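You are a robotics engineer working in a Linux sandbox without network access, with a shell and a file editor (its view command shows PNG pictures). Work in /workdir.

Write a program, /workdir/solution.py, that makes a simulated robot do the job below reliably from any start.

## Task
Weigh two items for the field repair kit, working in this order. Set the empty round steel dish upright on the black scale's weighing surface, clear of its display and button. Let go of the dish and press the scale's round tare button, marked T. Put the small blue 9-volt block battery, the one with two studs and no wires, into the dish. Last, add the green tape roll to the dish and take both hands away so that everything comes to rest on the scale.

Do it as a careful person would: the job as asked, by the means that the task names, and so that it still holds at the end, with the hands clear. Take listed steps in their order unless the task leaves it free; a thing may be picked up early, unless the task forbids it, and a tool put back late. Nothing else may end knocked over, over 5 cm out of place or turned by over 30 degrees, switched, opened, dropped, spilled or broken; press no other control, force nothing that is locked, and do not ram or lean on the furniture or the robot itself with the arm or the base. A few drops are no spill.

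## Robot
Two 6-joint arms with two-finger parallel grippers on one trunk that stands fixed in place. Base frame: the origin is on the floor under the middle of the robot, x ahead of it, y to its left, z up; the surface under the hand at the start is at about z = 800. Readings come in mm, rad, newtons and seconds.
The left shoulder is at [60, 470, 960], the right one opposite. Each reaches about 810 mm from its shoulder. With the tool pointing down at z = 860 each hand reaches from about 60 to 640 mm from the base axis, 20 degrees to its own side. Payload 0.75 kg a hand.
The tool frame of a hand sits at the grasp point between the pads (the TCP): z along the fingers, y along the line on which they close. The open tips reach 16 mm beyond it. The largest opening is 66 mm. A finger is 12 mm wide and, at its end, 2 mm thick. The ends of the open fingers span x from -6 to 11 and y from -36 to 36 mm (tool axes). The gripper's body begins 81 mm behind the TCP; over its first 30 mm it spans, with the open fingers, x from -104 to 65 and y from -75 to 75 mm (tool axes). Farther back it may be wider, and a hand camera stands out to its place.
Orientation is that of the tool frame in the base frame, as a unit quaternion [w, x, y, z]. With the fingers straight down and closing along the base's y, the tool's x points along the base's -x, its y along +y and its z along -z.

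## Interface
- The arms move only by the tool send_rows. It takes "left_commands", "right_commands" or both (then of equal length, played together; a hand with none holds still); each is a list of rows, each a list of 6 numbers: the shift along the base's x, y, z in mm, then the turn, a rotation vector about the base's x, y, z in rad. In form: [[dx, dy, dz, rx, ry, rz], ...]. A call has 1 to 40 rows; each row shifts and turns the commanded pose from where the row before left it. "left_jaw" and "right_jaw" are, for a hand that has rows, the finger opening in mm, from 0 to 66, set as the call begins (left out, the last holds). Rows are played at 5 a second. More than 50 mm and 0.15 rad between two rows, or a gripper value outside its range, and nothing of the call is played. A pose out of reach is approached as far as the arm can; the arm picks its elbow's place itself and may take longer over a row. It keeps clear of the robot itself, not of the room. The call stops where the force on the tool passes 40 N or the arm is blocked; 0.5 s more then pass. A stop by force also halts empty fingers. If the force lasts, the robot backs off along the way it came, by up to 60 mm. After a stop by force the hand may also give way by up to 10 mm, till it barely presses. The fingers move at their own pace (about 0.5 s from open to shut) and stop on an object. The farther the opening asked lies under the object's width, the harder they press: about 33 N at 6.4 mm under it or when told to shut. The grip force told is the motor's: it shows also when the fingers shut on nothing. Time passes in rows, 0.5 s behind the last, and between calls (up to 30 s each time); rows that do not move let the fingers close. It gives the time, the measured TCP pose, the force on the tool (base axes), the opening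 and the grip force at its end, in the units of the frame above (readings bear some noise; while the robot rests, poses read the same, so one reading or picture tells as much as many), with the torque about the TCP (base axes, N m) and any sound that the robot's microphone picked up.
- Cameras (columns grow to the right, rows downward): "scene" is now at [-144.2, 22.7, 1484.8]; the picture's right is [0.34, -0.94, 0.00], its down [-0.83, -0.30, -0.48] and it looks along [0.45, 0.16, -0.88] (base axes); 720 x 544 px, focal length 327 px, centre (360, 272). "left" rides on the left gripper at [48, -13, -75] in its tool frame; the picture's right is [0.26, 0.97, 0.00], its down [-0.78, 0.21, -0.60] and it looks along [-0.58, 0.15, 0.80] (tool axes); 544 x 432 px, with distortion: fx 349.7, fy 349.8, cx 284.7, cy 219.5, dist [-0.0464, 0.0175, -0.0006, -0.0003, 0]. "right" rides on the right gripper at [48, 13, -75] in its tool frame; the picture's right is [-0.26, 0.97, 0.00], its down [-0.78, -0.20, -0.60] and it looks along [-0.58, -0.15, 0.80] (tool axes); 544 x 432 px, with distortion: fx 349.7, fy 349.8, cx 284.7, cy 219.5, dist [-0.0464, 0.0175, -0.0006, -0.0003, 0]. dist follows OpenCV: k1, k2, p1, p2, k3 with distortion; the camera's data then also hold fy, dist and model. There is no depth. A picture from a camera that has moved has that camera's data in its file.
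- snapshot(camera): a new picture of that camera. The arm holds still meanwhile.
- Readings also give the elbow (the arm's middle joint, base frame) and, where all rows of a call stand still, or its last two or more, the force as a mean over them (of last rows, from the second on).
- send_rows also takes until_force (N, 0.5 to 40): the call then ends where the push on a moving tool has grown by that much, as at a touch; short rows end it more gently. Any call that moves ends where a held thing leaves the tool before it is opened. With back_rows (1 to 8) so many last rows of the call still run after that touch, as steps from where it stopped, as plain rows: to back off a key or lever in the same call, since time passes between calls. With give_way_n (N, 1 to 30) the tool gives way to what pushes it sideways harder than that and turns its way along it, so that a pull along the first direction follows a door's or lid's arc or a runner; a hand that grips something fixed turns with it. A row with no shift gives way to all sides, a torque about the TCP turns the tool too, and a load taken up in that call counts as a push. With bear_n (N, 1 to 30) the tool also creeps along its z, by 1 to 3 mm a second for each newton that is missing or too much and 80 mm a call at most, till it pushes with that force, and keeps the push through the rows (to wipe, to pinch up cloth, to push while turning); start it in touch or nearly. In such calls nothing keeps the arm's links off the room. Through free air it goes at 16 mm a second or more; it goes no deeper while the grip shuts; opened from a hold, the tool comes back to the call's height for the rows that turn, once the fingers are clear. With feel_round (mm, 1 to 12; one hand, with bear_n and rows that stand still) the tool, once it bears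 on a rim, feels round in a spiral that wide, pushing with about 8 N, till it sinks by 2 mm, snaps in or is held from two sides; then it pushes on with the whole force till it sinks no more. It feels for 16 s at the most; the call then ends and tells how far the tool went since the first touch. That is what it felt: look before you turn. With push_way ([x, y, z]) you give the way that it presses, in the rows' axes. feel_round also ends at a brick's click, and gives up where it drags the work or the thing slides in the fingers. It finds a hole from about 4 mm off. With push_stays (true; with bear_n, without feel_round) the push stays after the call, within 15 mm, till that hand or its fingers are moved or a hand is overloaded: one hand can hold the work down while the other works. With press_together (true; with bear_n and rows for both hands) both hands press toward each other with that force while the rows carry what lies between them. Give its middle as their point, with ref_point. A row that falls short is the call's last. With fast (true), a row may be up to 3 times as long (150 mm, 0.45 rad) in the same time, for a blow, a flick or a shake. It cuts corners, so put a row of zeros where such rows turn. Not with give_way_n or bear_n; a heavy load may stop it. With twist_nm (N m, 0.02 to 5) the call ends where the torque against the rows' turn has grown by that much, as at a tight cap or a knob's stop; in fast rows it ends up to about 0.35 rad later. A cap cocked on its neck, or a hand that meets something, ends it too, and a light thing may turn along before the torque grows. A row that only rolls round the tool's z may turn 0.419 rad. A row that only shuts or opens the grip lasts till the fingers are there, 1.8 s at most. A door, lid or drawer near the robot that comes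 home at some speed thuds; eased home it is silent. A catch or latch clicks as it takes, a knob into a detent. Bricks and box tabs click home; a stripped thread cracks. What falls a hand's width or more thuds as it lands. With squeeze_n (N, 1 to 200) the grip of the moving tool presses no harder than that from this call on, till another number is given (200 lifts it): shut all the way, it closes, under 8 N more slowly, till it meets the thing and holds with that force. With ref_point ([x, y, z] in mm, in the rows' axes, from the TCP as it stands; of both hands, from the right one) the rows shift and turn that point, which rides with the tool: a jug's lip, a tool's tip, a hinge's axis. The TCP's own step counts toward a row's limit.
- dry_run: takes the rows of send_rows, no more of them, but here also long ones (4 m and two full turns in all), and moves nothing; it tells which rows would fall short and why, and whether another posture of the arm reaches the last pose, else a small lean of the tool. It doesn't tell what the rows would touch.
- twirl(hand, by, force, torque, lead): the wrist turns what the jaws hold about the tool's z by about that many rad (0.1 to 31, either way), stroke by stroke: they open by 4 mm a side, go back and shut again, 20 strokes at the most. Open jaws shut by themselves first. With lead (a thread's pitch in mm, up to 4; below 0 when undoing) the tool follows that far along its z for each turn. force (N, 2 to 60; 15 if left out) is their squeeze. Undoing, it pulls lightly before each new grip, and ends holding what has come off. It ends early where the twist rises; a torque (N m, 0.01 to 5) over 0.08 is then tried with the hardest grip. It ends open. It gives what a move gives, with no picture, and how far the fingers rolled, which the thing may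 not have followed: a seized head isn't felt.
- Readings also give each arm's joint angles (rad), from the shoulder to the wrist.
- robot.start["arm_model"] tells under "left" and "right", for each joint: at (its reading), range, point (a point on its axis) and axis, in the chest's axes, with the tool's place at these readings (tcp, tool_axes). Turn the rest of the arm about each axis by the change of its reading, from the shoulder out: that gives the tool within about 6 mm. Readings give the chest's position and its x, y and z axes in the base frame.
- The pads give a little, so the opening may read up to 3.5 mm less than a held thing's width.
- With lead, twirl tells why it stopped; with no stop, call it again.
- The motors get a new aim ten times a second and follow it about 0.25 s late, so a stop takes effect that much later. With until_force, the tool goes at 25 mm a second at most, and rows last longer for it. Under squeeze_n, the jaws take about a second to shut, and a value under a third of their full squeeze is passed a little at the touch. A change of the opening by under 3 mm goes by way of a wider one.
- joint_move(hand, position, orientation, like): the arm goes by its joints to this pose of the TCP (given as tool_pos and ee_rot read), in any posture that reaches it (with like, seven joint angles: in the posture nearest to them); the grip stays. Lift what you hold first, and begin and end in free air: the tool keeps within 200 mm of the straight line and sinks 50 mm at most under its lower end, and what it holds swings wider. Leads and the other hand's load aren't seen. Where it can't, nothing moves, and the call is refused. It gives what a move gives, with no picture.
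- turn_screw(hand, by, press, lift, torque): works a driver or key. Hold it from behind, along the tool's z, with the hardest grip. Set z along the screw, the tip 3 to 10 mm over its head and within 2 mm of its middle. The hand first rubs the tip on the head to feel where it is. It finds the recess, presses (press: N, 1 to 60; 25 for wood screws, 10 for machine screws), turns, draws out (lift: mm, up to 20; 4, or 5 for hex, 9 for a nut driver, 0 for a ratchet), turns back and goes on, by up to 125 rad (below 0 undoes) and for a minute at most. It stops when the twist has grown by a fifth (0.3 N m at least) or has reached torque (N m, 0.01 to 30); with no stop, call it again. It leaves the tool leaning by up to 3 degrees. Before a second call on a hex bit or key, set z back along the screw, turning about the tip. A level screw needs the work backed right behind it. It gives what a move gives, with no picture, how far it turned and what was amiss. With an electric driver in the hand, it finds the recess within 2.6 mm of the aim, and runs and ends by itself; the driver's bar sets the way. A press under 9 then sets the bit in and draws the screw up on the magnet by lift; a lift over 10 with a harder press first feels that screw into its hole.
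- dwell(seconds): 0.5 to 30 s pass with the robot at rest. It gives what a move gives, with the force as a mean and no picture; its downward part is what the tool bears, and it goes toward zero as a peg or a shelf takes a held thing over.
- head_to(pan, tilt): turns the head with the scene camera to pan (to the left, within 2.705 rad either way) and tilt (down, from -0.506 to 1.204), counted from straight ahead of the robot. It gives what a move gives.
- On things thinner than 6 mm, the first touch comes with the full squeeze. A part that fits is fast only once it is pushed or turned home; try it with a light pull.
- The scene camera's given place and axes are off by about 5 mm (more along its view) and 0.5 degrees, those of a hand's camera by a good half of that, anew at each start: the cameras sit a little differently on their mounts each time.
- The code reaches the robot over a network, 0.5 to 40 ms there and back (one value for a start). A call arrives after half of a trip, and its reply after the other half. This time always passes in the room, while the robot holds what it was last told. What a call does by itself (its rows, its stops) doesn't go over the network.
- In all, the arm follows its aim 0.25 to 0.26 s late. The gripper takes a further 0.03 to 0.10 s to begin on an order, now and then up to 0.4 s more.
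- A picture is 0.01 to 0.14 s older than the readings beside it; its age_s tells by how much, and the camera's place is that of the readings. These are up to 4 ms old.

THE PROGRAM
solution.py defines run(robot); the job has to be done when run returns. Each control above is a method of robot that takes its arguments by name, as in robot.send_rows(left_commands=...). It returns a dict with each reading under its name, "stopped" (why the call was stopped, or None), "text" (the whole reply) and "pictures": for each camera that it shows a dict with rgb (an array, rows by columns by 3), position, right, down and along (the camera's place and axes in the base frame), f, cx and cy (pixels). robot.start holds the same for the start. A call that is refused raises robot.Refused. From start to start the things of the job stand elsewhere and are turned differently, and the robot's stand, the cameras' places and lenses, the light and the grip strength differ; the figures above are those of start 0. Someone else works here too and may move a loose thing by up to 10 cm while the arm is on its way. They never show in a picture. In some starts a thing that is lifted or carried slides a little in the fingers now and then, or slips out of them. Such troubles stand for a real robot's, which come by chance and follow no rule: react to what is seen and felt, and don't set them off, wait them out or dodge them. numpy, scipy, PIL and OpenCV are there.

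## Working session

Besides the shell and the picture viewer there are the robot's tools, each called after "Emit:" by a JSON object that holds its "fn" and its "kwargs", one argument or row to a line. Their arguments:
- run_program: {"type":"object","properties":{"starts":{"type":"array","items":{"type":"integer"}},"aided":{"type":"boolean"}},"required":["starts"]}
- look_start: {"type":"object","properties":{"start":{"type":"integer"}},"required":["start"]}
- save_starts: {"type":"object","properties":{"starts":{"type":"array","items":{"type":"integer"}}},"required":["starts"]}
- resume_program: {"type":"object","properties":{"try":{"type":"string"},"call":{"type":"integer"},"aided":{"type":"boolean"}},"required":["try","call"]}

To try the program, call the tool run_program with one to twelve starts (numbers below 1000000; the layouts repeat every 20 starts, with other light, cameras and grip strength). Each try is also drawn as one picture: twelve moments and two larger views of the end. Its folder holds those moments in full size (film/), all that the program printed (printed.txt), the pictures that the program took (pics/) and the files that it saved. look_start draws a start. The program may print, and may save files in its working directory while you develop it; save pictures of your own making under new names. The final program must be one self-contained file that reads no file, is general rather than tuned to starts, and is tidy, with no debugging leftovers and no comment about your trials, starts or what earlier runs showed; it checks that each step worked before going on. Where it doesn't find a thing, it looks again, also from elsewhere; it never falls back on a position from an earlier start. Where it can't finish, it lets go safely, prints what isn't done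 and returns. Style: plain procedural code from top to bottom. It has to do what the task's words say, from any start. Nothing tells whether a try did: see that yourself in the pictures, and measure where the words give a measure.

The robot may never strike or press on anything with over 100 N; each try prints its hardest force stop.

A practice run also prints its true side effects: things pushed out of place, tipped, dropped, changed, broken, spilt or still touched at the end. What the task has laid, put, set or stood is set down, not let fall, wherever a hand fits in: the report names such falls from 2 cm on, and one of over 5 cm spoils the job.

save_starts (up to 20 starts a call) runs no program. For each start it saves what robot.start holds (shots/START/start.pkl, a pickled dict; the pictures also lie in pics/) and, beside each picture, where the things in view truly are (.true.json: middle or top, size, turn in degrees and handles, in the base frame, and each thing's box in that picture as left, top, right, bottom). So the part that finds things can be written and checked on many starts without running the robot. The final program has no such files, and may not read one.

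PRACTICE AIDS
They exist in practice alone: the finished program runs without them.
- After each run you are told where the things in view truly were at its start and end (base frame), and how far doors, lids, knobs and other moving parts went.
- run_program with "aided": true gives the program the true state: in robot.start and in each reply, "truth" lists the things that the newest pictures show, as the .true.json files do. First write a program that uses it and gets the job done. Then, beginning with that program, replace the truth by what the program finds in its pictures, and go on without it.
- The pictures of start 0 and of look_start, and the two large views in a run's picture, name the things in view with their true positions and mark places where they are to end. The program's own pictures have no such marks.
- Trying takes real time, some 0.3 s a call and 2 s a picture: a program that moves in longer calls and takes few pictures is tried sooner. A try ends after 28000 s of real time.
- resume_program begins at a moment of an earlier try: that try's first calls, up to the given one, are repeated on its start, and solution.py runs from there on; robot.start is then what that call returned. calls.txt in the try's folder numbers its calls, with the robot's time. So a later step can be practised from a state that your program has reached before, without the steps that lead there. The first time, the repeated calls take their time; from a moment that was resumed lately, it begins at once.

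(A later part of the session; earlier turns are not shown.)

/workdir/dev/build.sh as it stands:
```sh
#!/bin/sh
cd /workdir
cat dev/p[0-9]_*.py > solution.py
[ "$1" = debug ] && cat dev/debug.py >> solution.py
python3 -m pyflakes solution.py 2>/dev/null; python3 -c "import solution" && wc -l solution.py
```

```bash
cd /workdir; cat dev/p1_*.py dev/p2_*.py
```

```text
"""Weigh a block battery and a tape roll in a steel dish on a tared scale.

The scene camera finds the things, and the hand cameras measure them from close by, by fitting
their known outlines. Each such look also tells how far that hand is from where its motors say.
Lengths are in mm and angles in rad. A pose is a pair (position, rotation matrix).
"""
from itertools import islice, product
from types import SimpleNamespace

import cv2
import numpy as np
from scipy.ndimage import map_coordinates
from scipy.spatial.transform import Rotation

BENCH = 800.0
UP = np.array([0.0, 0.0, 1.0])

# The arms: how far the wrist lies behind the TCP and reaches, the fingertips' lead, and the openings.
HANDS = ("left", "right")
SHOULDER = {"left": np.array([60.0, 470.0, 960.0]), "right": np.array([60.0, -470.0, 960.0])}
DOWN = np.diag([-1.0, 1.0, -1.0])
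WRIST, REACH = 200.0, 580.0
TIP, OPEN, SHUT = 17.6, 66.0, 1.2
STILL = [[0.0] * 6]

# The height of an empty hand's travel, the room left under a load, and where the left hand waits.
TRAVEL, CLEARANCE = 915.0, 22.0
PARKING = np.array([[300.0, 560.0, 1030.0], [430.0, 330.0, 1080.0]])

# Half sizes, and places in a thing's own frame, which sits at its middle.
HALF = {"scale": (110.0, 85.0, 9.0), "dish": (75.0, 75.0, 21.0),
        "battery": (13.1, 8.6, 22.5), "tape": (30.9, 30.9, 9.5)}
PAN, BUTTON = np.array([18.0, 0.0, 9.0]), np.array([-86.0, -55.0, 12.0])
DISPLAY, DISPLAY_HALF = np.array([-86.0, 0.0, 9.5]), (12.5, 31.0)
DISH_FOOT, DISH_FLOOR = 66.0, 13.5
DISH_WALL = (66.0, 72.5), (-7.5, 21.0)
DISH_PINCH, DISH_FLARE = np.array([0.0, -66.2, 0.0]), 0.31
TAPE_HOLE, TAPE_CORE = 17.0, 20.6

# How far from the dish's middle the two items may be set, so that both have room.
SEATS = {"battery": (38,), "tape": (14, 23)}

# Where a thing shows best in the left tool's frame, and how far a fit may shift and turn it.
LOOKOUT = {"scale": (-120, 30, 245), "dish": (-65, 20, 180), "battery": (-25, 15, 130), "tape": (-25, 15, 130)}
SPREAD = {"scale": (20, 20, 8, 0.04, 0.04, 0.1), "dish": (20, 20, 3, 0.015, 0.015, 1e-5),
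          "battery": (20, 20, 0.01, 1e-5, 1e-5, 0.1), "tape": (20, 20, 2, 0.004, 0.004, 1e-5)}
SLIDING = (20, 20, 0.01, 1e-5, 1e-5, 1e-5)
CLOSE_SPREAD = {**SPREAD, "scale": (20, 20, 3, 0.01, 0.01, 0.015), "dish": SLIDING}

HEAD_AIMS = ((0.2, 0.95), (0.65, 0.9), (-0.3, 0.9))
GREY, GREEN_HUE, BLUE_HUE, RED_HUE = range(4)

STEPS = {"dish": "set the dish on the scale", "tare": "tare the scale",
         "battery": "put the battery into the dish", "tape": "add the tape roll"}


class Trouble(Exception):
    """A step did not go as it should."""


# ---------------------------------------------------------------- geometry

def turn(vector):
    return Rotation.from_rotvec(vector).as_matrix()


def turn_of(matrix):
    return Rotation.from_matrix(matrix).as_rotvec()


def unit(vector):
    return vector / (np.linalg.norm(vector, axis=-1, keepdims=True) + 1e-12)


def apart(one, other):
    """The level distance between places."""
    return np.linalg.norm((one - other)[..., :2], axis=-1)


def yawed(angle):
    return turn(np.multiply.outer(angle, UP))


def wrap(angle):
    return (angle + np.pi) % (2 * np.pi) - np.pi


def azimuth(vector):
    return np.arctan2(vector[..., 1], vector[..., 0])


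def chain(outer, inner):
    return outer[0] + outer[1] @ inner[0], outer[1] @ inner[1]


def inverse(pose):
    return -pose[1].T @ pose[0], pose[1].T


def apply(pose, points):
    return points @ pose[1].T + pose[0]


def raised(pose, height):
    return pose[0] + height * UP, pose[1]


def circle(radius, z):
    angles = np.linspace(0, 2 * np.pi, 72, endpoint=False)
    return np.c_[radius * np.cos(angles), radius * np.sin(angles), np.full(72, z)]


def rectangle(half, corner, z):
    points = circle(corner, z)
    points[:, :2] += np.where(points[:, :2] >= 0, 1, -1) * (np.array(half[:2]) - corner)
    return points


def new_thing(kind, pose, half=None, measured=False):
    """A thing at a pose; `measured` tells that a hand's camera has seen it rest like this."""
    half = np.array(HALF[kind] if half is None else half)
    return SimpleNamespace(kind=kind, pose=pose, half=half, measured=measured)


def moved(thing, pose, measured=False):
    return new_thing(thing.kind, pose, thing.half, measured)


def top_of(thing):
    return thing.pose[0][2] + np.abs(thing.pose[1][2]) @ thing.half


def on_edge(thing):
    return thing.pose[1][2, 2] < 0.5


def faces(thing):
    """The edges of a thing's top and bottom faces, in its own frame."""
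    half = thing.half
    if thing.kind == "dish":
        return circle(half[0], half[2] - 1), circle(DISH_FOOT, 2 - half[2])
    if thing.kind == "tape":
        return circle(half[0], half[2]), circle(half[0], -half[2])
    corner = 20.0 if thing.kind == "scale" else 2.5
    return rectangle(half, corner, half[2]), rectangle(half, corner, -half[2])


def body(thing):
    return apply(thing.pose, np.vstack(faces(thing)))


def finger(side, opening, back=(0, 8, 16, 26, 36, 48, 70)):
    """Points on a finger in the tool frame: its four edges, at these distances back from the tip."""
    back = np.array(back, float)
    spans = (-2.15 - 0.36 * back, 7.5 + 0.2 * back + 0.4 * np.maximum(back - 36, 0))
    depths = (0.1 * back, 2.7 + 0.433 * np.minimum(back, 52))
    return np.array([np.c_[x, side * (opening / 2 + y), TIP - back] for x, y in product(spans, depths)])


# ---------------------------------------------------------------- pictures

def make_view(picture):
    """A picture with its camera, its signals (GREY to RED_HUE) and the part that is free to use."""
    rgb = cv2.GaussianBlur(picture["rgb"].astype(np.float32), (0, 0), 0.6)
    pale = rgb[rgb.sum(2) >= np.median(rgb.sum(2))]
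    tint = np.median((pale + 1) / (pale.mean(1, keepdims=True) + 1), axis=0)
    red, green, blue = np.moveaxis(rgb / tint, 2, 0)
    grey = (red + green + blue) / 3
    light = cv2.GaussianBlur(grey, (0, 0), 6) + 12
    hues = np.array([(green - np.maximum(red, blue)) / (green + 10),
                     np.minimum(blue - red, 4 * (green - red)) / (blue + 10) * 0.6,
                     (red - green - np.abs(green - blue)) / (red + 20)]).clip(0, 0.25) * 4
    axes = np.array([picture["right"], picture["down"], picture["along"]], float).T
    return SimpleNamespace(
        pose=(np.array(picture["position"], float), turn(turn_of(axes))),
        focal=np.array([picture["f"], picture.get("fy", picture["f"])]),
        centre=np.array([picture["cx"], picture["cy"]]),
        bend=np.array(picture.get("dist", np.zeros(5)), float),
        signals=np.array([grey, *(hues * light)]),
        light=light,
        free=np.pad(np.ones(np.subtract(grey.shape, 8), np.uint8), 4))


def project(view, points):
    local = apply(inverse(view.pose), points)
    x, y = np.moveaxis(local[..., :2] / np.maximum(local[..., 2:], 1.0), -1, 0)
    k1, k2, p1, p2 = view.bend[:4]
    r2 = np.minimum(x * x + y * y, 2.0)
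    gain = 1 + k1 * r2 + k2 * r2 * r2
    bent = np.stack([x * gain + 2 * p1 * x * y + p2 * (r2 + 2 * x * x),
                     y * gain + 2 * p2 * x * y + p1 * (r2 + 2 * y * y)], -1)
    return view.centre + view.focal * bent


def sample(image, pixels):
    return map_coordinates(image, [pixels[..., 1], pixels[..., 0]], order=1, mode="nearest")


def silhouette(view, points, margin):
    """The pixels that a convex body covers, and a margin round them."""
    ahead = points[apply(inverse(view.pose), points)[:, 2] > 3]
    mask = np.zeros_like(view.free)
    if len(ahead) > 2:
        hull = cv2.convexHull(np.clip(project(view, ahead), -4000, 4000).astype(np.int32))
        cv2.fillConvexPoly(mask, hull, 1)
        cv2.polylines(mask, [hull], True, 1, 2 * margin + 1)
    return mask


def hidden(view, bodies):
    """The view without the parts that these convex bodies cover."""
    free = view.free.copy()
    for points in bodies:
        free[silhouette(view, points, 8) > 0] = 0
    return SimpleNamespace(**{**vars(view), "free": free})


def contours(thing, eye):
    """Convex point sets whose outlines show: (points, signal, sign of its fall outward or 0, count)."""
    top, bottom = faces(thing)
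    whole = np.vstack([top, bottom])
    near = np.linalg.norm(eye) < 450
    if thing.kind == "scale":
        plate = np.vstack([top, top - 4 * UP])
        return [(plate, GREY, -1, 110), (rectangle(DISPLAY_HALF, 0.5, 0) + DISPLAY, GREY, 1, 50)]
    if thing.kind == "dish":
        return [(top, GREY, 0, 140)] if near else [(top, GREY, 0, 50), (whole, GREY, 0, 30)]
    if thing.kind == "tape":
        return [(whole, GREEN_HUE, 1, 60), (circle(TAPE_CORE, np.copysign(thing.half[2], eye[2])), GREEN_HUE, -1, 50)]
    return [(whole, BLUE_HUE, 1, 80 if near else 40)]


def trace(view, thing):
    """Points along a thing's outlines as a view shows them, with their outward normals in the picture."""
    eye = apply(inverse(thing.pose), view.pose[0])
    ahead = unit(-eye)
    across = unit(np.cross(ahead, [0.6, 0.8, 0.01]))
    frame = np.array([across, np.cross(ahead, across), ahead])
    parts = []
    for points, signal, sign, count in contours(thing, eye):
        rays = (points - eye) @ frame.T
        flat = 1000 * rays[:, :2] / np.maximum(rays[:, 2:], 1.0)
        loop = cv2.convexHull(flat.astype(np.float32), returnPoints=False)[:, 0]
        loop = np.r_[loop, loop[0]]
        length = np.r_[0, np.cumsum(np.linalg.norm(np.diff(flat[loop], axis=0), axis=1))]
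        stops = (np.arange(count) + np.array([[0.3], [0.5]])) * length[-1] / count
        here, further = np.stack([np.interp(stops, length, axis) for axis in points[loop].T], -1)
        parts.append((here, further, np.full(len(here), signal), np.full(len(here), sign)))
    here, further, signal, sign = (np.concatenate(part) for part in zip(*parts))
    here, further = apply(thing.pose, here), apply(thing.pose, further)
    tangent = unit(project(view, further) - project(view, here))
    return SimpleNamespace(points=here, normals=tangent[:, ::-1] * [1, -1], signal=signal, sign=sign)


def slopes(view, blur):
    """The gradients of a view's signals, relative to the light there."""
    soft = np.array([cv2.GaussianBlur(signal, (0, 0), blur) for signal in view.signals])
    return np.stack(np.gradient(soft, axis=(2, 1)), -1) * (2.5 * blur / view.light[..., None])


def match(view, gradients, outline, shifts):
    """How well the picture shows an outline at each of these shifts, 1 at best."""
    scores = []
    for block in np.array_split(shifts, len(shifts) // 2000 + 1):
        pixels = np.rint(project(view, outline.points + block[:, None])).astype(int)
        u, v = np.moveaxis(np.clip(pixels, 0, np.subtract(view.free.shape[::-1], 1)), -1, 0)
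        slope = gradients[outline.signal, v, u]
        fall = -(slope[..., 0] * outline.normals[:, 0] + slope[..., 1] * outline.normals[:, 1])
        power = slope[..., 0] ** 2 + slope[..., 1] ** 2
        either = (2 * fall ** 2 - power) / (power + 0.08 ** 2)
        worth = np.where(outline.sign == 0, either, outline.sign * fall ** 3 / (power + 0.2 ** 2) ** 1.5)
        free = view.free[v, u]
        scores.append((worth * free).sum(1) / (0.8 * free.sum(1) + 0.2 * len(outline.sign)))
    return np.concatenate(scores)


def find_edges(view, outline, window):
    """For each outline point, the nearest clear edge along its normal and the trust it deserves."""
    pixels = project(view, outline.points)
    steps = np.arange(-window - 1, window + 1.01, 0.25)
    lines = pixels[:, None] + steps[:, None] * outline.normals[:, None]
    values = np.zeros(lines.shape[:2])
    for signal in np.unique(outline.signal):
        values[outline.signal == signal] = sample(view.signals[signal], lines[outline.signal == signal])
    fall = (values[:, :-8] - values[:, 8:]) / sample(view.light, pixels)[:, None]
    strength = np.where(outline.sign[:, None] == 0, np.abs(fall), fall * outline.sign[:, None])
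    best = np.argmax(strength * np.exp(-0.3 * (steps[4:-4] / window) ** 2), axis=1)
    rows = np.arange(len(best))
    trust = np.clip((strength[rows, best] - 0.03) / np.where(outline.sign == 0, 0.07, 0.15), 0, 1)
    trust *= (best > 0) & (best < strength.shape[1] - 1)
    shown = sample(view.free, pixels) > 0.5
    return lines[rows, best + 4], trust * shown, shown


def shifted(pose, change):
    return pose[0] + change[:3], turn(change[3:]) @ pose[1]


def fit(view, trace_at, pose, spread, start, windows):
    """Draw an outline onto the picture's edges. Its pose may change by about `spread`."""
    change, spread = np.r_[start, 0.0, 0.0, 0.0], np.array(spread, float)
    for window in windows:
        outline = trace_at(shifted(pose, change))
        edges, trust, shown = find_edges(view, outline, window)
        local = apply(inverse(shifted(pose, change)), outline.points)

        def misses(trial):
            pixels = project(view, apply(shifted(pose, trial), local))
            return ((pixels - edges) * outline.normals).sum(1)

        for _ in range(3):
            error = misses(change)
            slope = np.array([misses(change + step) - error for step in 1e-4 * np.eye(6)]).T * 1e4
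            weight = trust / (1 + (error / (0.3 * window)) ** 2)
            stiffness = slope.T @ (slope * weight[:, None]) + np.diag(spread ** -2.0)
            change -= np.linalg.solve(stiffness, slope.T @ (weight * error) + change / spread ** 2)
    quality = (trust * (np.abs(misses(change)) < 0.65 * windows[-1])).sum() / max(shown.sum(), 1)
    return SimpleNamespace(pose=shifted(pose, change), shown=shown.mean(), quality=quality)


def grid(reach, step, heights=(0.0,)):
    line = np.arange(-reach, reach + 0.01, step)
    return np.array(list(product(line, line, heights)))


def sight(view, guesses, shifts, spread, blur=2.5, windows=(6, 4, 3, 2, 2)):
    """The guess that the picture shows best at one of these shifts, fitted to the picture."""
    gradients = slopes(view, blur)
    scores = np.array([match(view, gradients, trace(view, guess), shifts) for guess in guesses])
    which, where = np.unravel_index(scores.argmax(), scores.shape)
    guess = guesses[which]
    result = fit(view, lambda pose: trace(view, moved(guess, pose)), guess.pose, spread, shifts[where], windows)
    seen = moved(guess, result.pose)
    seen.guess, seen.score, seen.shown, seen.quality = guess, scores.max(), result.shown, result.quality
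    return seen


def trace_fingers(view, tool, opening):
    """The outlines of the two fingertips, as their own hand's camera sees them."""
    points, normals = [], []
    for side in (-1, 1):
        edges = finger(side, opening, np.linspace(0, 30, 16))
        middle = project(view, apply(tool, edges[:, 8].mean(0)))
        for line in (edges[0, 1:], edges[3, 1:], np.linspace(edges[0, 0], edges[2, 0], 12)[2:-2]):
            pixels = project(view, apply(tool, line))
            normal = unit(pixels[-1] - pixels[0])[::-1] * [1, -1]
            normals += [normal * np.sign(normal @ (pixels[0] - middle))] * len(line)
            points += list(apply(tool, line))
    return SimpleNamespace(points=np.array(points), normals=np.array(normals),
                           signal=np.full(len(points), GREY), sign=np.full(len(points), -1))


def wiring(view, thing):
    """How clearly a red lead or plug shows near a thing, as it does at the battery packs; 1 at most."""
    around = silhouette(view, thing.pose[0] + circle(130, -thing.half[2]), 0) & view.free
    redness = np.sort((around * view.signals[RED_HUE] / view.light).ravel())[-2]
    return max(redness - 0.4, 0) / 0.6


def digit_count(view, scale):
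    """How many digits the scale's display shows, told from the width of its text."""
    depth, width = np.subtract(DISPLAY_HALF, 2)
    x, y = np.meshgrid(np.arange(-depth, depth, 0.25), np.arange(-width, width, 0.25), indexing="ij")
    pixels = project(view, apply(scale.pose, DISPLAY + np.stack([x, y, 0 * x], -1)))
    grey = sample(view.signals[GREY], pixels) + 1
    ink = 1 - grey / cv2.morphologyEx(grey, cv2.MORPH_CLOSE, np.ones((29, 29), np.uint8))
    columns = y[0, (ink > 0.55 * np.percentile(ink, 98)).sum(0) > 8]
    if sample(view.free, pixels).mean() < 0.9 or len(columns) < 20:
        raise Trouble("the display cannot be read")
    return round((np.ptp(columns) - 18.5) / 11)
```

```bash
cd /workdir; cat dev/p3_*.py dev/p4_*.py dev/p5_*.py
```

```text
# ---------------------------------------------------------------- finding things on the bench

def on_plane(view, pixels, height):
    rays = np.c_[(pixels - view.centre) / view.focal, np.ones(len(pixels))] @ view.pose[1].T
    return view.pose[0] + rays * ((height - view.pose[0][2]) / rays[:, 2:])


def in_range(points):
    return (np.minimum(*(apart(points, shoulder) for shoulder in SHOULDER.values())) < 760) & (points[..., 0] > 150)


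def beyond_scale(things, points):
    """The level steps from the scale's edge out to these points; zero for points over the scale."""
    scale = things["scale"]
    local = apply(inverse(scale.pose), points)
    return ((local - np.clip(local, -scale.half, scale.half)) * [1, 1, 0]) @ scale.pose[1].T


def support(things, kind, points):
    """The height of what a thing of this kind would rest on at these points."""
    heights = np.full(len(points), BENCH)
    if kind != "scale":
        heights[~beyond_scale(things, points).any(1)] = top_of(things["scale"])
    if kind in SEATS and "dish" in things:
        dish = things["dish"]
        heights[apart(points, dish.pose[0]) < DISH_FOOT] = dish.pose[0][2] - dish.half[2] + DISH_FLOOR
    return heights


def postures(things, kind, place):
    """The ways in which a loose thing can rest at this place: on any side, or propped on the scale."""
    a, b, c = HALF[kind]
    foot, headings = np.r_[place[:2], support(things, kind, place[None])], yawed(np.arange(12) * np.pi / 12)
    if kind == "battery":
        return [new_thing(kind, (foot + half[2] * UP, axes), half)
                for half in ((a, b, c), (c, a, b), (c, b, a)) for axes in headings]
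    radius, away = DISH_FOOT if kind == "dish" else a, beyond_scale(things, foot)
    ways = [new_thing(kind, (foot + c * UP, np.eye(3)))]
    if kind == "tape":
        ways += [new_thing(kind, (foot + a * UP, axes @ turn([np.pi / 2, 0, 0]))) for axes in headings]
    if 0 < np.linalg.norm(away) < radius:
        tilt = np.arctan2(top_of(things["scale"]) - BENCH, radius + np.linalg.norm(away))
        axes = turn(tilt * unit(np.cross(UP, away)))
        ways.append(new_thing(kind, (foot + (c * np.cos(tilt) + radius * np.sin(tilt)) * UP, axes)))
    return ways


def ring_places(view, things):
    """The few places where the picture looks most like the dish."""
    places = grid(1200, 5)
    places = places[in_range(places)]
    places[:, 2] = support(things, "dish", places) + HALF["dish"][2]
    middle = places.mean(0)
    scores = match(view, slopes(view, 1.2), trace(view, new_thing("dish", (middle, np.eye(3)))), places - middle)
    peaks = []
    for _ in range(5):
        peaks.append(places[scores.argmax()])
        scores[apart(places, peaks[-1]) < 25] = -1
    return peaks


def patch_places(view, things, kind):
    """The places of patches that could be the scale's display, the battery or the tape."""
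    if kind == "scale":
        grey = view.signals[GREY]
        ground = cv2.morphologyEx(grey, cv2.MORPH_OPEN, np.ones((17, 17), np.uint8))
        mask = (grey > 2 * ground + 10) & (ground < 0.4 * np.percentile(grey, 80))
        core, sizes = mask, (500, 2500)
    else:
        hue = view.signals[BLUE_HUE if kind == "battery" else GREEN_HUE] / view.light
        mask = cv2.morphologyEx((hue > 0.48).astype(np.uint8), cv2.MORPH_CLOSE, np.ones((5, 5), np.uint8))
        core, sizes = hue > 0.66, (100, 3200) if kind == "battery" else (200, 5000)
    count, labels, stats, middles = cv2.connectedComponentsWithStats(mask.astype(np.uint8))
    cored = np.bincount(labels[core], minlength=count) > 2
    places = on_plane(view, middles, support(things, kind, on_plane(view, middles, BENCH + 30))[:, None] + 18)
    depths = apply(inverse(view.pose), places)[:, 2]
    areas = stats[:, cv2.CC_STAT_AREA] * (depths / view.focal[0]) ** 2
    return places[cored & in_range(places) & (depths > 0) & (areas > sizes[0]) & (areas < sizes[1])]


def search(view, things, kind):
    """The best match for a thing in a picture of the bench, not far from where it last was."""
    least, reach = {"scale": (0.5, 9), "dish": (0.6, 9), "battery": (0.3, 18), "tape": (0.3, 21)}[kind]
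    near, best, best_merit = things.get(kind, things.get("dish")), None, 0.0
    for place in ring_places(view, things) if kind == "dish" else patch_places(view, things, kind):
        if kind in things and apart(place, things[kind].pose[0]) > 250:
            continue
        if kind == "scale":
            guesses = [new_thing(kind, (place - axes @ DISPLAY, axes)) for axes in yawed(np.arange(72) * np.pi / 36)]
        else:
            guesses = postures(things, kind, place)
        seen = sight(view, guesses, grid(reach, 2.25), (20, 20, 1e-3, 1e-5, 1e-5, 0.1), 1.2, (2, 2, 2))
        merit = seen.score - (apart(seen.pose[0], near.pose[0]) / 2000 if near else 0)
        if kind == "battery" and kind not in things:
            merit -= wiring(view, seen)
        if seen.score > least and merit > best_merit:
            best, best_merit = seen, merit
    return best


def is_bare(view, points):
    """Whether the picture shows plain, pale bench at these points."""
    pixels = project(view, points)
    grey = sample(view.signals[GREY], pixels)
    colour = max(sample(view.signals[hue] / view.light, pixels).max() for hue in (GREEN_HUE, BLUE_HUE, RED_HUE))
    return (sample(view.free, pixels).min() > 0.5 and colour < 0.5
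            and grey.min() > max(0.4 * grey.max(), 0.22 * np.percentile(view.signals[GREY], 85)))


# ---------------------------------------------------------------- moving the arms

def side_of(hand):
    return np.sign(SHOULDER[hand][1])


def wrist_offset(hand, pose):
    return pose[0] - WRIST * pose[1][..., 2] - SHOULDER[hand]


def attitude(hand, pose):
    """How a tool pose leans from straight down, and how far it is rolled from the arm's heading."""
    along = pose[1][..., 2]
    lean = unit(np.cross(along, UP)) * np.arccos(np.clip(-along[..., 2:], -1, 1))
    yaw = azimuth((turn(-lean) @ pose[1] @ DOWN)[..., 0])
    return lean, wrap(yaw - azimuth(wrist_offset(hand, pose)))


def tool_at(hand, place):
    """The pose with the fingers straight down and the wrist not rolled."""
    return place, yawed(azimuth(place - SHOULDER[hand])) @ DOWN


def nearest_hand(place):
    return min(HANDS, key=lambda hand: apart(place, SHOULDER[hand]))


def read_pose(job, hand):
    w, x, y, z = job.reading[hand + "_ee_rot"]
    return np.array(job.reading[hand + "_tool_pos"], float), Rotation.from_quat([x, y, z, w]).as_matrix()


def arm_plane(hand, pose):
    return yawed(azimuth(wrist_offset(hand, pose)))


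def corrected(job, hand, pose, way=1):
    """The true pose for a pose of the motors; with way -1, the other way round."""
    arm = job.arms[hand]
    return pose[0] + way * arm.shift, turn(way * arm_plane(hand, pose) @ arm.twist) @ pose[1]


def tool_pose(job, hand):
    return corrected(job, hand, read_pose(job, hand))


def jaw_width(job, hand):
    return job.reading[hand + "_gripper_width"]


def send(job, hand, rows, **options):
    """Play rows on one hand. Anything that stops them, but an awaited touch, is trouble."""
    arm = job.arms[hand]
    for first in range(0, len(rows), 40):
        try:
            job.reading = job.robot.send_rows(**{hand + "_commands": rows[first:first + 40]}, **options)
        except job.robot.Refused as refusal:
            raise Trouble(f"a move was refused: {refusal}")
        if arm.held:
            job.things[arm.held] = moved(job.things[arm.held], chain(tool_pose(job, hand), inverse(arm.hold)))
        if job.reading["stopped"] and "until_force" not in options:
            raise Trouble(job.reading["stopped"])


def set_jaw(job, hand, opening):
    if abs(jaw_width(job, hand) - opening) > 1:
        send(job, hand, STILL * 4, **{hand + "_jaw": float(opening)})


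def within_reach(job, hand, pose, pivot=None):
    """The pose, leaned about the pivot (or the TCP) no more than it takes for the arm to reach it."""
    for _ in range(15):
        offset = wrist_offset(hand, corrected(job, hand, pose, -1))
        excess = np.clip(np.linalg.norm(offset, axis=-1, keepdims=True) - REACH - 8, 0, 40)
        lean = turn(excess / 500 * unit(np.cross(offset, UP)))
        pose = pose[0] if pivot is None else pivot + lean @ (pose[0] - pivot), lean @ pose[1]
    return pose


def route(job, hand, goal, count):
    """Tool poses along a straight line to a goal, with the wrist rolling the way that it can."""
    ends = []
    for pose in (tool_pose(job, hand), goal):
        lean, roll = attitude(hand, pose)
        yaw = azimuth(wrist_offset(hand, pose)) + roll
        ends.append(np.r_[pose[0], yawed(-yaw) @ lean, yaw])
    steps = np.linspace(*ends, count + 1)
    return within_reach(job, hand, (steps[:, :3], yawed(steps[:, 6]) @ turn(steps[:, 3:6]) @ DOWN))


def rows_to(job, hand, goal, pace):
    """The rows from the tool's pose to a goal, each of `pace` mm at most."""
    def rows(count):
        places, axes = corrected(job, hand, route(job, hand, goal, count), -1)
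        return np.c_[np.diff(places, axis=0), turn_of(axes[1:] @ np.swapaxes(axes[:-1], 1, 2))]

    shift, sweep = 40 * np.linalg.norm(rows(40).reshape(40, 2, 3), axis=2).max(0)
    return rows(int(max(shift / pace, sweep / min(pace / 150, 0.13))) + 1).tolist()


def miss(job, hand, goal):
    tool = tool_pose(job, hand)
    return max(np.linalg.norm(goal[0] - tool[0]), 60 * np.linalg.norm(turn_of(goal[1] @ tool[1].T)))


def move(job, hand, goal, slack=6.0, pace=None):
    """Go straight to a pose, then make up for the joints' friction till within `slack` of it."""
    goal, pace = within_reach(job, hand, goal), pace or (16 if job.arms[hand].held else 36)
    for _ in range(5):
        before = miss(job, hand, goal)
        if before < slack:
            return
        send(job, hand, rows_to(job, hand, goal, pace))
        if miss(job, hand, goal) > max(0.8 * before, 30) or job.reading[hand + "_force"][2] > 18:
            raise Trouble(f"the {hand} arm is held up")


def at_height(pose, height):
    return raised(pose, height - pose[0][2])


def rise(job, hand, height, slack=8.0):
    tool = tool_pose(job, hand)
    if tool[0][2] < height:
        move(job, hand, at_height(tool, height), slack)


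def touch_down(job, hand):
    """Lower a hand gently till it, or what it holds, rests on something."""
    for count in range(12):
        height = tool_pose(job, hand)[0][2]
        send(job, hand, STILL * 8, bear_n=3, push_way=[0, 0, -1])
        if count and tool_pose(job, hand)[0][2] > height - 2:
            return


def park(job, hand, spot=PARKING[0]):
    """Take an empty hand up and out to its own side, clear of the work and of the head's view."""
    rise(job, hand, TRAVEL)
    move(job, hand, tool_at(hand, spot * [1, side_of(hand), 1]), slack=30)
    set_jaw(job, hand, OPEN)


def travel(job, hand, goal):
    """Take an empty hand to a pose by way of a height that is clear of all things."""
    park(job, HANDS[hand == "left"])
    rise(job, hand, TRAVEL)
    if goal[0][2] < TRAVEL:
        move(job, hand, at_height(goal, TRAVEL), slack=15)
    move(job, hand, goal, slack=10)


# ---------------------------------------------------------------- planning

def gaps(thing, points):
    """How far points are from a thing; for the dish, from its wall."""
    x, y, z = np.moveaxis(apply(inverse(thing.pose), points), -1, 0)
    half = thing.half
    if thing.kind == "dish":
        sideways = np.abs(np.hypot(x, y) - np.interp(z, DISH_WALL[1], DISH_WALL[0])) - 2
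    elif thing.kind == "tape":
        sideways = np.hypot(x, y) - half[0]
    else:
        sideways = np.maximum(np.abs(x) - half[0], np.abs(y) - half[1])
    return np.maximum(sideways, np.abs(z) - half[2])


def room(points, obstacles):
    """The least gap between a set of points (or each of several sets) and the obstacles."""
    return np.min([gaps(thing, points).min(-1) for thing in obstacles] + [np.full(points.shape[:-2], 99.0)], 0)


def swept(poses, points):
    """A body's points at each of these poses."""
    return points @ np.swapaxes(poses[1], 1, 2) + poses[0][:, None]


def crowding(poses, points, obstacles, wanted):
    """A cost for each of these poses of a body, by how far its room falls short of what is wanted."""
    gap = room(swept(poses, points), obstacles)
    return np.where(gap < 1, np.inf, (np.maximum(wanted - gap, 0) / 5) ** 2)


def gripper(hand, opening):
    """Points on the fingers, their rail, the camera and the gripper's body, in the tool frame."""
    def plate(xs, ys, z):
        return np.array(list(product(np.linspace(*xs), np.linspace(*ys), [z])))

    camera = -13 * side_of(hand)
    return np.vstack([finger(side, opening, np.arange(0, 71, 7)).reshape(-1, 3) for side in (-1, 1)]
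                     + [plate((-25, 25, 3), (-75, 75, 9), -70), plate((-104, 65, 9), (-75, 75, 8), -81),
                        plate((36, 62, 3), (camera - 14, camera + 14, 3), -64)])


def strain(job, hand, tools):
    """A cost for each of these tool poses, by how far the arm stretches and the wrist rolls above it."""
    offset = wrist_offset(hand, corrected(job, hand, raised(tools, 40), -1))
    reach, roll = np.linalg.norm(offset, axis=1), attitude(hand, tools)[1]
    possible = (reach < REACH) & (apart(offset, 0) > 150) & (np.abs(roll) < 2.6) & (tools[1][:, 2, 2] < -0.65)
    return np.where(possible, (np.maximum(reach - 520, 0) / 40) ** 2 + 0.3 * roll ** 2, np.inf)


def grips(thing):
    """The ways to hold a thing: the tool's pose in its frame, and the openings before, in and after the hold."""
    half = thing.half
    if thing.kind == "dish":
        pinches = [(DISH_PINCH, turn([DISH_FLARE, 0, 0]), (40, 3, 40))]
    elif thing.kind == "tape":
        width = half[0] - TAPE_HOLE
        pinches = [([0, width / 2 - half[0], 3.5 - half[2]], np.eye(3), (36, width, 28))]
    else:
        tips = [0, 0, max(half[2] - 26, 3.5 - half[2])]
        pinches = [(tips, yawed(yaw), (min(width + play, OPEN), width, width + 14))
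                   for yaw, width in ((0, 2 * half[1]), (np.pi / 2, 2 * half[0])) for play in (32, 16)]
    ways, tilts = [], np.radians(range(-30, 31, 6))
    for (tips, axes, (before, width, after)), side, tilt in product(pinches, (0, np.pi), tilts):
        axes = axes @ yawed(side) @ turn([0, tilt, 0]) @ DOWN
        place = tips - axes @ [2.7, 0, TIP] + 4.8 * abs(tilt) * UP
        cost = (tilt / 0.25) ** 2 + width / 30 + max(22 + width - before, 0) / 2
        ways.append(SimpleNamespace(pose=(place, axes), before=before, width=width, after=after, cost=cost))
    return sorted(ways, key=lambda way: way.cost)


def spots_at(places, axes=np.eye(3), count=24):
    """Poses for a thing at these places, turned about its own z in equal steps, each with a cost."""
    turns = axes @ yawed(np.arange(count) * 2 * np.pi / count)
    return SimpleNamespace(poses=(np.repeat(places, count, 0), np.tile(turns, (len(places), 1, 1))),
                           costs=np.zeros(len(places) * count))


def others(job, kind):
    return [thing for name, thing in job.things.items() if name != kind]


def pan_middle(job):
    return apply(job.things["scale"].pose, PAN)


def on_pan(job, tolerance):
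    return apart(job.things["dish"].pose[0], pan_middle(job)) < tolerance


def in_dish(job, kind):
    return (kind in SEATS and {kind, "dish"} <= set(job.things)
            and apart(job.things[kind].pose[0], job.things["dish"].pose[0]) < DISH_FOOT)


def final_spots(job, kind):
    """Where a thing may end: the dish amid the pan, the others round the middle of the dish's floor."""
    thing, dish = job.things[kind], job.things["dish"]
    if kind == "dish":
        return spots_at([pan_middle(job) + thing.half[2] * UP])
    height = DISH_FLOOR - dish.half[2] + thing.half[2]
    spots = spots_at(dish.pose[0] + np.vstack([circle(radius, height)[::6] for radius in SEATS[kind]]))
    inside = [other for other in others(job, kind) if in_dish(job, other.kind)]
    outline = np.vstack(faces(thing))[::2]
    spots.costs += crowding(spots.poses, outline, inside, 16) + crowding(spots.poses, outline, [dish], 9)
    return spots


def relay_spots(job, kind):
    """The free places beside the scale that both hands reach most easily."""
    feet = grid(300, 20, [BENCH - job.things["scale"].pose[0][2]])
    feet = apply(job.things["scale"].pose, feet[np.abs(feet[:, 0]) < 101])
    stretch = np.max([apart(feet, shoulder) for shoulder in SHOULDER.values()], axis=0)
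    thing = job.things[kind]
    patch = np.vstack([circle(share * (thing.half[0] + 25), 0) for share in (0.1, 0.4, 0.7, 1)])
    free = (foot for foot in feet[np.argsort(stretch)]
            if room(foot + patch + 15 * UP, others(job, kind)) > 12 and is_bare(job.scene, foot + patch))
    return spots_at(np.reshape(list(islice(free, 2)), (-1, 3)) + thing.half[2] * UP)


def cheapest(job, hand, kind, hold, opening, spots, limit=np.inf):
    """The cost and the pose of the spot that suits the hand best, with a thing in this hold."""
    tools = chain(spots.poses, hold)
    costs = spots.costs + strain(job, hand, tools) if len(spots.costs) else spots.costs
    fair = costs < limit
    if not fair.any():
        return np.inf, None
    foot = spots.poses[0][0, 2] - job.things[kind].half[2]
    obstacles = [thing for thing in others(job, kind) if top_of(thing) > foot + 8]
    costs[fair] += crowding((tools[0][fair], tools[1][fair]), gripper(hand, opening), obstacles, 16)
    best = np.where(fair, costs, np.inf).argmin()
    return costs[best], (spots.poses[0][best], spots.poses[1][best])


def plan(job, hands, kind, find_spots):
    """The hand, the grip and the tool's pose that suit best to take a thing to one of its spots."""
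    thing, spots, best = job.things[kind], find_spots(job, kind), SimpleNamespace(cost=np.inf)
    sources = spots_at([thing.pose[0]], thing.pose[1], 2 if kind == "battery" else 24)
    for grip, hand in product(grips(thing), hands):
        limit = best.cost - grip.cost
        taking, source = cheapest(job, hand, kind, grip.pose, grip.before, sources, limit)
        if taking < limit:
            leaving, spot = cheapest(job, hand, kind, grip.pose, grip.after, spots, limit - taking)
            if taking + leaving < limit:
                best = SimpleNamespace(cost=grip.cost + taking + leaving, hand=hand, grip=grip, spot=spot,
                                       tool=chain(source, grip.pose), find_spots=find_spots)
    return best


def choose_way(job, kind):
    """The plan to take a thing to its place, or first to where the other hand gets at it, if that is easier."""
    direct, relay = plan(job, HANDS, kind, final_spots), plan(job, HANDS, kind, relay_spots)
    if relay.cost < direct.cost:
        later = SimpleNamespace(arms=job.arms, things={**job.things, kind: moved(job.things[kind], relay.spot)})
        if relay.cost + plan(later, HANDS, kind, final_spots).cost + 2.5 < direct.cost:
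            return relay
    return direct
```

```bash
cd /workdir; cat dev/p6_*.py dev/p7_*.py; sh dev/build.sh
```

```text
# ---------------------------------------------------------------- measuring from the hands

def find_mount(arm, view, opening):
    """Tell from the open fingertips where a camera sits; `view` is given in its tool's frame."""
    origin, shifts = (np.zeros(3), np.eye(3)), grid(8, 1, range(-8, 9, 2))
    start = shifts[match(view, slopes(view, 2.5), trace_fingers(view, origin, opening), shifts).argmax()]
    tips = fit(view, lambda pose: trace_fingers(view, pose, opening), origin,
               (4, 4, 4, 1e-5, 1e-5, 1e-5), start, (6, 4, 3, 2))
    if tips.quality > max(arm.mount_quality, 0.75):
        arm.mount, arm.mount_quality = (view.pose[0] - tips.pose[0], view.pose[1]), tips.quality


def hand_view(job, hand):
    """A new picture from a hand's camera, without the fingers."""
    arm, opening, tool = job.arms[hand], jaw_width(job, hand), tool_pose(job, hand)
    view = make_view(job.robot.snapshot(camera=hand)["pictures"][hand])
    view.pose = chain(inverse(read_pose(job, hand)), view.pose)
    arm.mount = arm.mount or view.pose
    if arm.mount_quality < 0.9 and opening > OPEN - 3:
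        find_mount(arm, view, opening)
    view.pose = chain(tool, arm.mount)
    return hidden(view, [apply(tool, finger(side, opening).reshape(-1, 3)) for side in (-1, 1)])


def clear_view(job, view, kind):
    """The view without the things that stand in front of this one."""
    taller = [thing for thing in others(job, kind) if top_of(thing) > top_of(job.things[kind]) + 3]
    return hidden(view, [body(thing) for thing in taller if thing.kind != "dish" or not in_dish(job, kind)])


def measure(job, view, guesses, reach, spread):
    """Fit a thing to a hand's view, within reach of the guesses."""
    kind = guesses[0].kind
    step, windows = (2.5, (6, 4, 3, 2, 2)) if reach > 15 else (1.25, (8, 6, 4, 3, 3))
    shifts = grid(reach, step, np.unique(np.round([-spread[2], 0, spread[2]])))
    seen = sight(clear_view(job, view, kind), guesses, shifts, spread, windows=windows)
    if seen.shown < 0.15 or seen.quality < 0.36:
        raise Trouble(f"the {kind} is not where it was")
    return seen


def look(job, hand, kind, close=False):
    """Measure a resting thing. Its height and level, which are known, correct the arm's readings.

    The scale, and the dish on it, are landmarks: their place corrects the readings as well."""
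    arm, thing, view = job.arms[hand], job.things[kind], hand_view(job, hand)
    thing.measured = False
    if close:
        seen = measure(job, view, [thing], 10, CLOSE_SPREAD[kind])
    elif kind == "scale":
        guesses = [moved(thing, (thing.pose[0], yawed(yaw) @ thing.pose[1])) for yaw in (-0.08, 0, 0.08)]
        seen = measure(job, view, guesses, 40, SPREAD[kind])
    else:
        seen = measure(job, view, postures(job.things, kind, thing.pose[0]), 35, SPREAD[kind])
    rest, tool = (thing if kind == "scale" else seen.guess).pose, tool_pose(job, hand)
    if rest[1][2, 2] < 0.999:
        job.things[kind] = moved(seen, seen.pose, measured=True)
        return view
    twist = turn_of(rest[1] @ seen.pose[1].T) if kind == "scale" else np.cross(seen.pose[1][:, 2], rest[1][:, 2])
    place = tool[0] + turn(twist) @ (seen.pose[0] - tool[0])
    shift = rest[0] - place
    if kind != "scale" and not (kind == "dish" and on_pan(job, 30)):
        shift[:2] = 0
    arm.shift, arm.twist = arm.shift + shift, arm.twist + arm_plane(hand, tool).T @ twist
    job.things[kind] = moved(seen, (place + shift, turn(twist) @ seen.pose[1]), measured=kind != "scale")
    view.pose = chain(tool_pose(job, hand), arm.mount)
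    return view


def go_look(job, hand, kind, middle, axes):
    """Take a hand, turned about like this, to where a thing at `middle` shows whole and clear of the fingers."""
    place = middle - axes @ np.multiply(LOOKOUT[kind], [1, side_of(hand), 1])
    travel(job, hand, within_reach(job, hand, (place, axes), middle))


def view_scale(job, hand):
    """Look down along the scale with an empty hand, which sets that arm's readings right."""
    middle, axes = job.things["scale"].pose
    go_look(job, hand, "scale", middle, yawed(azimuth(axes[:, 0]) - 0.25 * side_of(hand)) @ DOWN)
    view = look(job, hand, "scale")
    job.checked = hand
    return view


def view_contents(job, view):
    """Measure the dish on the scale, and name the things that show in it."""
    dish, contents = job.things["dish"], []
    height = top_of(job.things["scale"]) + dish.half[2]
    seen = measure(job, view, [moved(dish, at_height((dish.pose[0], np.eye(3)), height))], 50, SPREAD["dish"])
    dish = job.things["dish"] = moved(dish, at_height((seen.pose[0], np.eye(3)), height))
    for kind in SEATS:
        if in_dish(job, kind):
            shifts = grid(55, 2.5)
            seen = sight(clear_view(job, view, kind), postures(job.things, kind, dish.pose[0]),
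                         shifts[apart(shifts, 0) < 56], SPREAD["battery"])
            if seen.score > 0.38:
                job.things[kind] = moved(seen, seen.pose)
                contents.append(kind)
    return contents


def holds(job, hand):
    """Whether the fingers come to rest as wide apart as the thing that they should hold."""
    width = job.arms[hand].grip.width
    if jaw_width(job, hand) >= width + 4:
        send(job, hand, STILL * 3)
    return max(width - 4, SHUT) < jaw_width(job, hand) < width + 4


def check_hold(job, hand):
    """See that a thing is still held, and how far it has slid down in the fingers."""
    arm = job.arms[hand]
    if not holds(job, hand):
        raise Trouble(f"the {arm.held} is not in the fingers")
    thing, view, shifts = job.things[arm.held], hand_view(job, hand), grid(3, 1.5, range(-21, 4, 3))
    slid = shifts[:, 2] < -4
    best = np.argmax(match(view, slopes(view, 2.5), trace(view, thing), shifts) - 0.07 * slid)
    if slid[best]:
        job.things[arm.held] = moved(thing, raised(thing.pose, shifts[best, 2]))
        arm.hold = chain(inverse(job.things[arm.held].pose), tool_pose(job, hand))
    return hidden(view, [body(job.things[arm.held])])


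def check_dish(job, view):
    """With a thing in the hand above the dish, see that the dish still stands there."""
    seen = sight(view, [job.things["dish"]], grid(10, 2.5), SLIDING, windows=(6, 4, 3, 3))
    if seen.shown > 0.12 and (seen.quality < 0.5 or seen.score < 0.28):
        raise Trouble("the dish is not where it was")


def bench_views(job):
    """Pictures of the bench, one by one: from the head with the hands parked, then from the hands."""
    for spot, (pan, tilt) in product(PARKING, HEAD_AIMS):
        for hand in HANDS:
            park(job, hand, spot)
            if job.arms[hand].mount_quality < 0.9:
                hand_view(job, hand)
        job.reading = job.robot.head_to(pan=pan, tilt=tilt)
        job.scene = make_view(job.robot.snapshot(camera="scene")["pictures"]["scene"])
        yield job.scene
    for hand, x, y in product(HANDS, (360, 520), (50, 250)):
        go_look(job, hand, "scale", np.array([x, y * side_of(hand), BENCH]), DOWN)
        yield hand_view(job, hand)


def survey(job):
    """Find all things. What a hand has measured holds while the thing shows at about that place.

    A thing that was put into the dish may be hidden there, unless it is in doubt."""
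    missing, job.checked = list(HALF), None
    for view in bench_views(job):
        for kind in list(missing):
            seen, known = search(view, job.things, kind), job.things.get(kind)
            if seen:
                if not (known and known.measured and apart(known.pose[0], seen.pose[0]) < 40):
                    job.things[kind] = moved(seen, seen.pose)
                missing.remove(kind)
            elif kind not in SEATS:
                break
        lost = [kind for kind in missing if kind in job.in_doubt or not in_dish(job, kind)]
        if not lost:
            return
    raise Trouble(f"the {lost[0]} is nowhere to be seen")


# ---------------------------------------------------------------- the steps

def feasible(way, kind):
    if way.cost == np.inf:
        raise Trouble(f"there is no way to grasp the {kind} and put it down")
    return way


def pick(job, kind, way):
    """Measure a thing from ever nearer till it stays put, take hold of it and lift it a little."""
    hand, arm = way.hand, job.arms[way.hand]
    go_look(job, hand, kind, job.things[kind].pose[0], way.tool[1])
    look(job, hand, kind)
    way = feasible(plan(job, [hand], kind, way.find_spots), kind)
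    hold = chain(inverse(job.things[kind].pose), way.tool)
    tops = [top_of(job.things[name]) for name in ([kind, "dish"] if in_dish(job, kind) else [kind])]
    hover = max(tops) + TIP + 14
    move(job, hand, at_height(way.tool, hover + 35), slack=10)
    set_jaw(job, hand, way.grip.before)
    for _ in range(5):
        before = job.things[kind].pose
        move(job, hand, at_height(chain(before, hold), hover), slack=4)
        look(job, hand, kind, close=True)
        if apart(job.things[kind].pose[0], before[0]) < max(3, 0.1 * HALF[kind][0]):
            break
    else:
        raise Trouble(f"the {kind} does not stay put")
    grasp = chain(job.things[kind].pose, hold)
    move(job, hand, at_height(grasp, hover - 5), slack=2.5, pace=10)
    if kind == "battery" and job.things[kind].half[2] < HALF[kind][2]:
        move(job, hand, raised(grasp, 12), slack=3, pace=10)
        touch_down(job, hand)
        send(job, hand, [[0.0, 0.0, 6.0, 0.0, 0.0, 0.0]])
    else:
        move(job, hand, raised(grasp, 6), slack=4, pace=10)
        move(job, hand, grasp, slack=2, pace=10)
    set_jaw(job, hand, 0)
    arm.grip, arm.origin = way.grip, job.things[kind].pose
    if not holds(job, hand):
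        set_jaw(job, hand, way.grip.before)
        raise Trouble(f"the fingers missed the {kind}")
    place, axes = tool_pose(job, hand)
    centring = axes[:, 1] * (axes[:, 1] @ (grasp[0] - place))
    arm.held, arm.hold = kind, chain(inverse(arm.origin), (place + centring, axes))
    job.unsettled.add(kind)
    move(job, hand, raised((place, grasp[1]), CLEARANCE), pace=8)


def clear_height(job, hand, path):
    """The least height of the tool at which the hand and its load clear all things along a path."""
    arm, thing = job.arms[hand], job.things[job.arms[hand].held]
    points = np.vstack([apply(inverse(arm.hold), np.vstack(faces(thing))), gripper(hand, jaw_width(job, hand))])
    cloud = swept((path[0] * [1, 1, 0], path[1]), points).reshape(-1, 3)
    clearance = CLEARANCE + 0.08 * thing.half[0]
    height = BENCH + clearance - cloud[:, 2].min()
    while room(cloud + height * UP, others(job, thing.kind)) < clearance:
        height += 2
    return height


def carry(job, hand, spot):
    """Bring a held thing to above a spot, just high enough to clear what lies on the way."""
    places, axes = route(job, hand, chain(spot, job.arms[hand].hold), 24)
    height = places[0, 2]
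    for leg in [slice(0, 13), slice(12, 25)] if apart(places[0], places[-1]) > 260 else [slice(0, 25)]:
        path = places[leg], axes[leg]
        rise(job, hand, clear_height(job, hand, path), slack=5)
        check_hold(job, hand)
        height = max(height, clear_height(job, hand, path))
        rise(job, hand, height, slack=5)
        move(job, hand, at_height((path[0][-1], path[1][-1]), height), slack=5)


def let_go(job, hand):
    """Lower a held thing till it rests, and open the fingers."""
    arm = job.arms[hand]
    touch_down(job, hand)
    if holds(job, hand):
        job.unsettled.discard(arm.held)
    arm.held = None
    set_jaw(job, hand, arm.grip.after)
    rise(job, hand, TRAVEL)


def put(job, hand, spot):
    """Carry a held thing to a spot and set it down there."""
    arm = job.arms[hand]
    carry(job, hand, spot)
    view = check_hold(job, hand)
    if in_dish(job, arm.held):
        check_dish(job, view)
    goal = chain(spot, arm.hold)
    move(job, hand, at_height(goal, tool_pose(job, hand)[0][2]), slack=2.5)
    move(job, hand, raised(goal, 10), slack=3.5, pace=8)
    let_go(job, hand)


def bring(job, kind):
    """Take a thing to its place, or to a place on the way from which the other hand goes on."""
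    way = feasible(choose_way(job, kind), kind)
    hand, arm = way.hand, job.arms[way.hand]
    if job.checked != hand:
        view_scale(job, hand)
    pick(job, kind, way)
    job.in_doubt.discard(kind)
    if kind == "dish" and not in_dish(job, "battery"):
        job.presses, job.tared = 0, False
    cost, spot = cheapest(job, hand, kind, arm.hold, arm.grip.after, way.find_spots(job, kind))
    if cost == np.inf:
        raise Trouble(f"there is no room for the {kind}")
    put(job, hand, spot)


def pointing_at(hand, point):
    """The pose with the shut fingertips at this point."""
    axes = tool_at(hand, point)[1]
    return point - axes @ [2.7, 0, TIP], axes


def lay_flat(job):
    """Tip the tape roll, when it has come to stand on its edge, over to the side with more room."""
    hand = nearest_hand(job.things["tape"].pose[0])
    view_scale(job, hand)
    go_look(job, hand, "tape", *tool_at(hand, job.things["tape"].pose[0]))
    look(job, hand, "tape")
    if on_edge(job.things["tape"]):
        middle, axes = job.things["tape"].pose
        landing = middle + circle(32, -20)
        way = max(axes[:, 2], -axes[:, 2], key=lambda way: room(landing + 45 * way, others(job, "tape")))
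        behind, beyond = (pointing_at(hand, middle + 20 * UP + step * way) for step in (-35, 20))
        set_jaw(job, hand, 0)
        move(job, hand, raised(behind, 40))
        move(job, hand, behind, slack=4, pace=10)
        move(job, hand, beyond, pace=8)


def press_tare(job):
    """Press the button with the shut fingertips, a little harder each time."""
    hand = job.checked
    touch = pointing_at(hand, apply(job.things["scale"].pose, BUTTON))
    move(job, hand, raised(touch, 90), slack=10)
    move(job, hand, raised(touch, 45), slack=4)
    look(job, hand, "scale", close=True)
    set_jaw(job, hand, 0)
    move(job, hand, raised(touch, 10), slack=2, pace=8)
    send(job, hand, [[0.0, 0.0, -2.5, 0.0, 0.0, 0.0]] * 10, until_force=min(8 + 4 * job.presses, 20))
    job.presses += 1


def needs_resetting(job, kind):
    """Whether a thing at its place should be set down anew, as it fell there or leaves the tape no room."""
    in_the_way = kind == "battery" and not in_dish(job, "tape") and final_spots(job, "tape").costs.min() > 6
    return (kind in job.unsettled or in_the_way) and job.tries[kind] < 6 and choose_way(job, kind).cost < np.inf


def next_step(job):
    """Look at how things stand, and name the first step that is not done, or None."""
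    survey(job)
    if not on_pan(job, 70):
        return "dish"
    view = view_scale(job, nearest_hand(apply(job.things["scale"].pose, BUTTON)))
    contents = view_contents(job, view)
    if not on_pan(job, 18 if job.presses else 4 + job.tries["dish"]) or needs_resetting(job, "dish"):
        return "dish"
    zero = digit_count(view, job.things["scale"]) == 1
    job.tared = job.tared or (job.presses > 0 and zero)
    if not job.tared:
        return "tare"
    for kind, sure in (("battery", not zero), ("tape", "tape" in contents)):
        if in_dish(job, kind) and not sure:
            job.in_doubt.add(kind)
            raise Trouble(f"the {kind} does not seem to be in the dish")
        if not in_dish(job, kind) or needs_resetting(job, kind):
            return kind
    return None


def recover(job):
    """After trouble, put back a thing that is still held, or else set it down where it is."""
    for hand, arm in job.arms.items():
        if not arm.held:
            continue
        try:
            send(job, hand, STILL * 3)
            if jaw_width(job, hand) > SHUT:
                put(job, hand, arm.origin)
        except Trouble as trouble:
            print(f"While putting the {arm.held} back: {trouble}")
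        if arm.held and jaw_width(job, hand) > SHUT:
            let_go(job, hand)
        arm.held = None


def run(robot):
    arms = {hand: SimpleNamespace(shift=np.zeros(3), twist=np.zeros(3), mount=None, mount_quality=0.0,
                                  held=None, hold=None, grip=None, origin=None) for hand in HANDS}
    job = SimpleNamespace(robot=robot, reading=robot.start, arms=arms, things={}, scene=None, checked=None,
                          presses=0, tared=False, unsettled=set(), in_doubt=set(), tries=dict.fromkeys(STEPS, 0))
    step = "dish"
    while step and job.tries[step] < 10:
        try:
            recover(job)
            step = next_step(job)
            if step == "tare":
                press_tare(job)
            elif step == "tape" and on_edge(job.things["tape"]):
                lay_flat(job)
            elif step:
                bring(job, step)
        except Trouble as trouble:
            print(f"Trying again, as {trouble}.")
        if step:
            job.tries[step] += 1
    try:
        recover(job)
        for hand in HANDS:
            park(job, hand)
    except Trouble as trouble:
        print(f"The hands are not clear, as {trouble}.")
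    if step:
        print("Not done:", "; ".join(list(STEPS.values())[list(STEPS).index(step):]))
1178 solution.py
```

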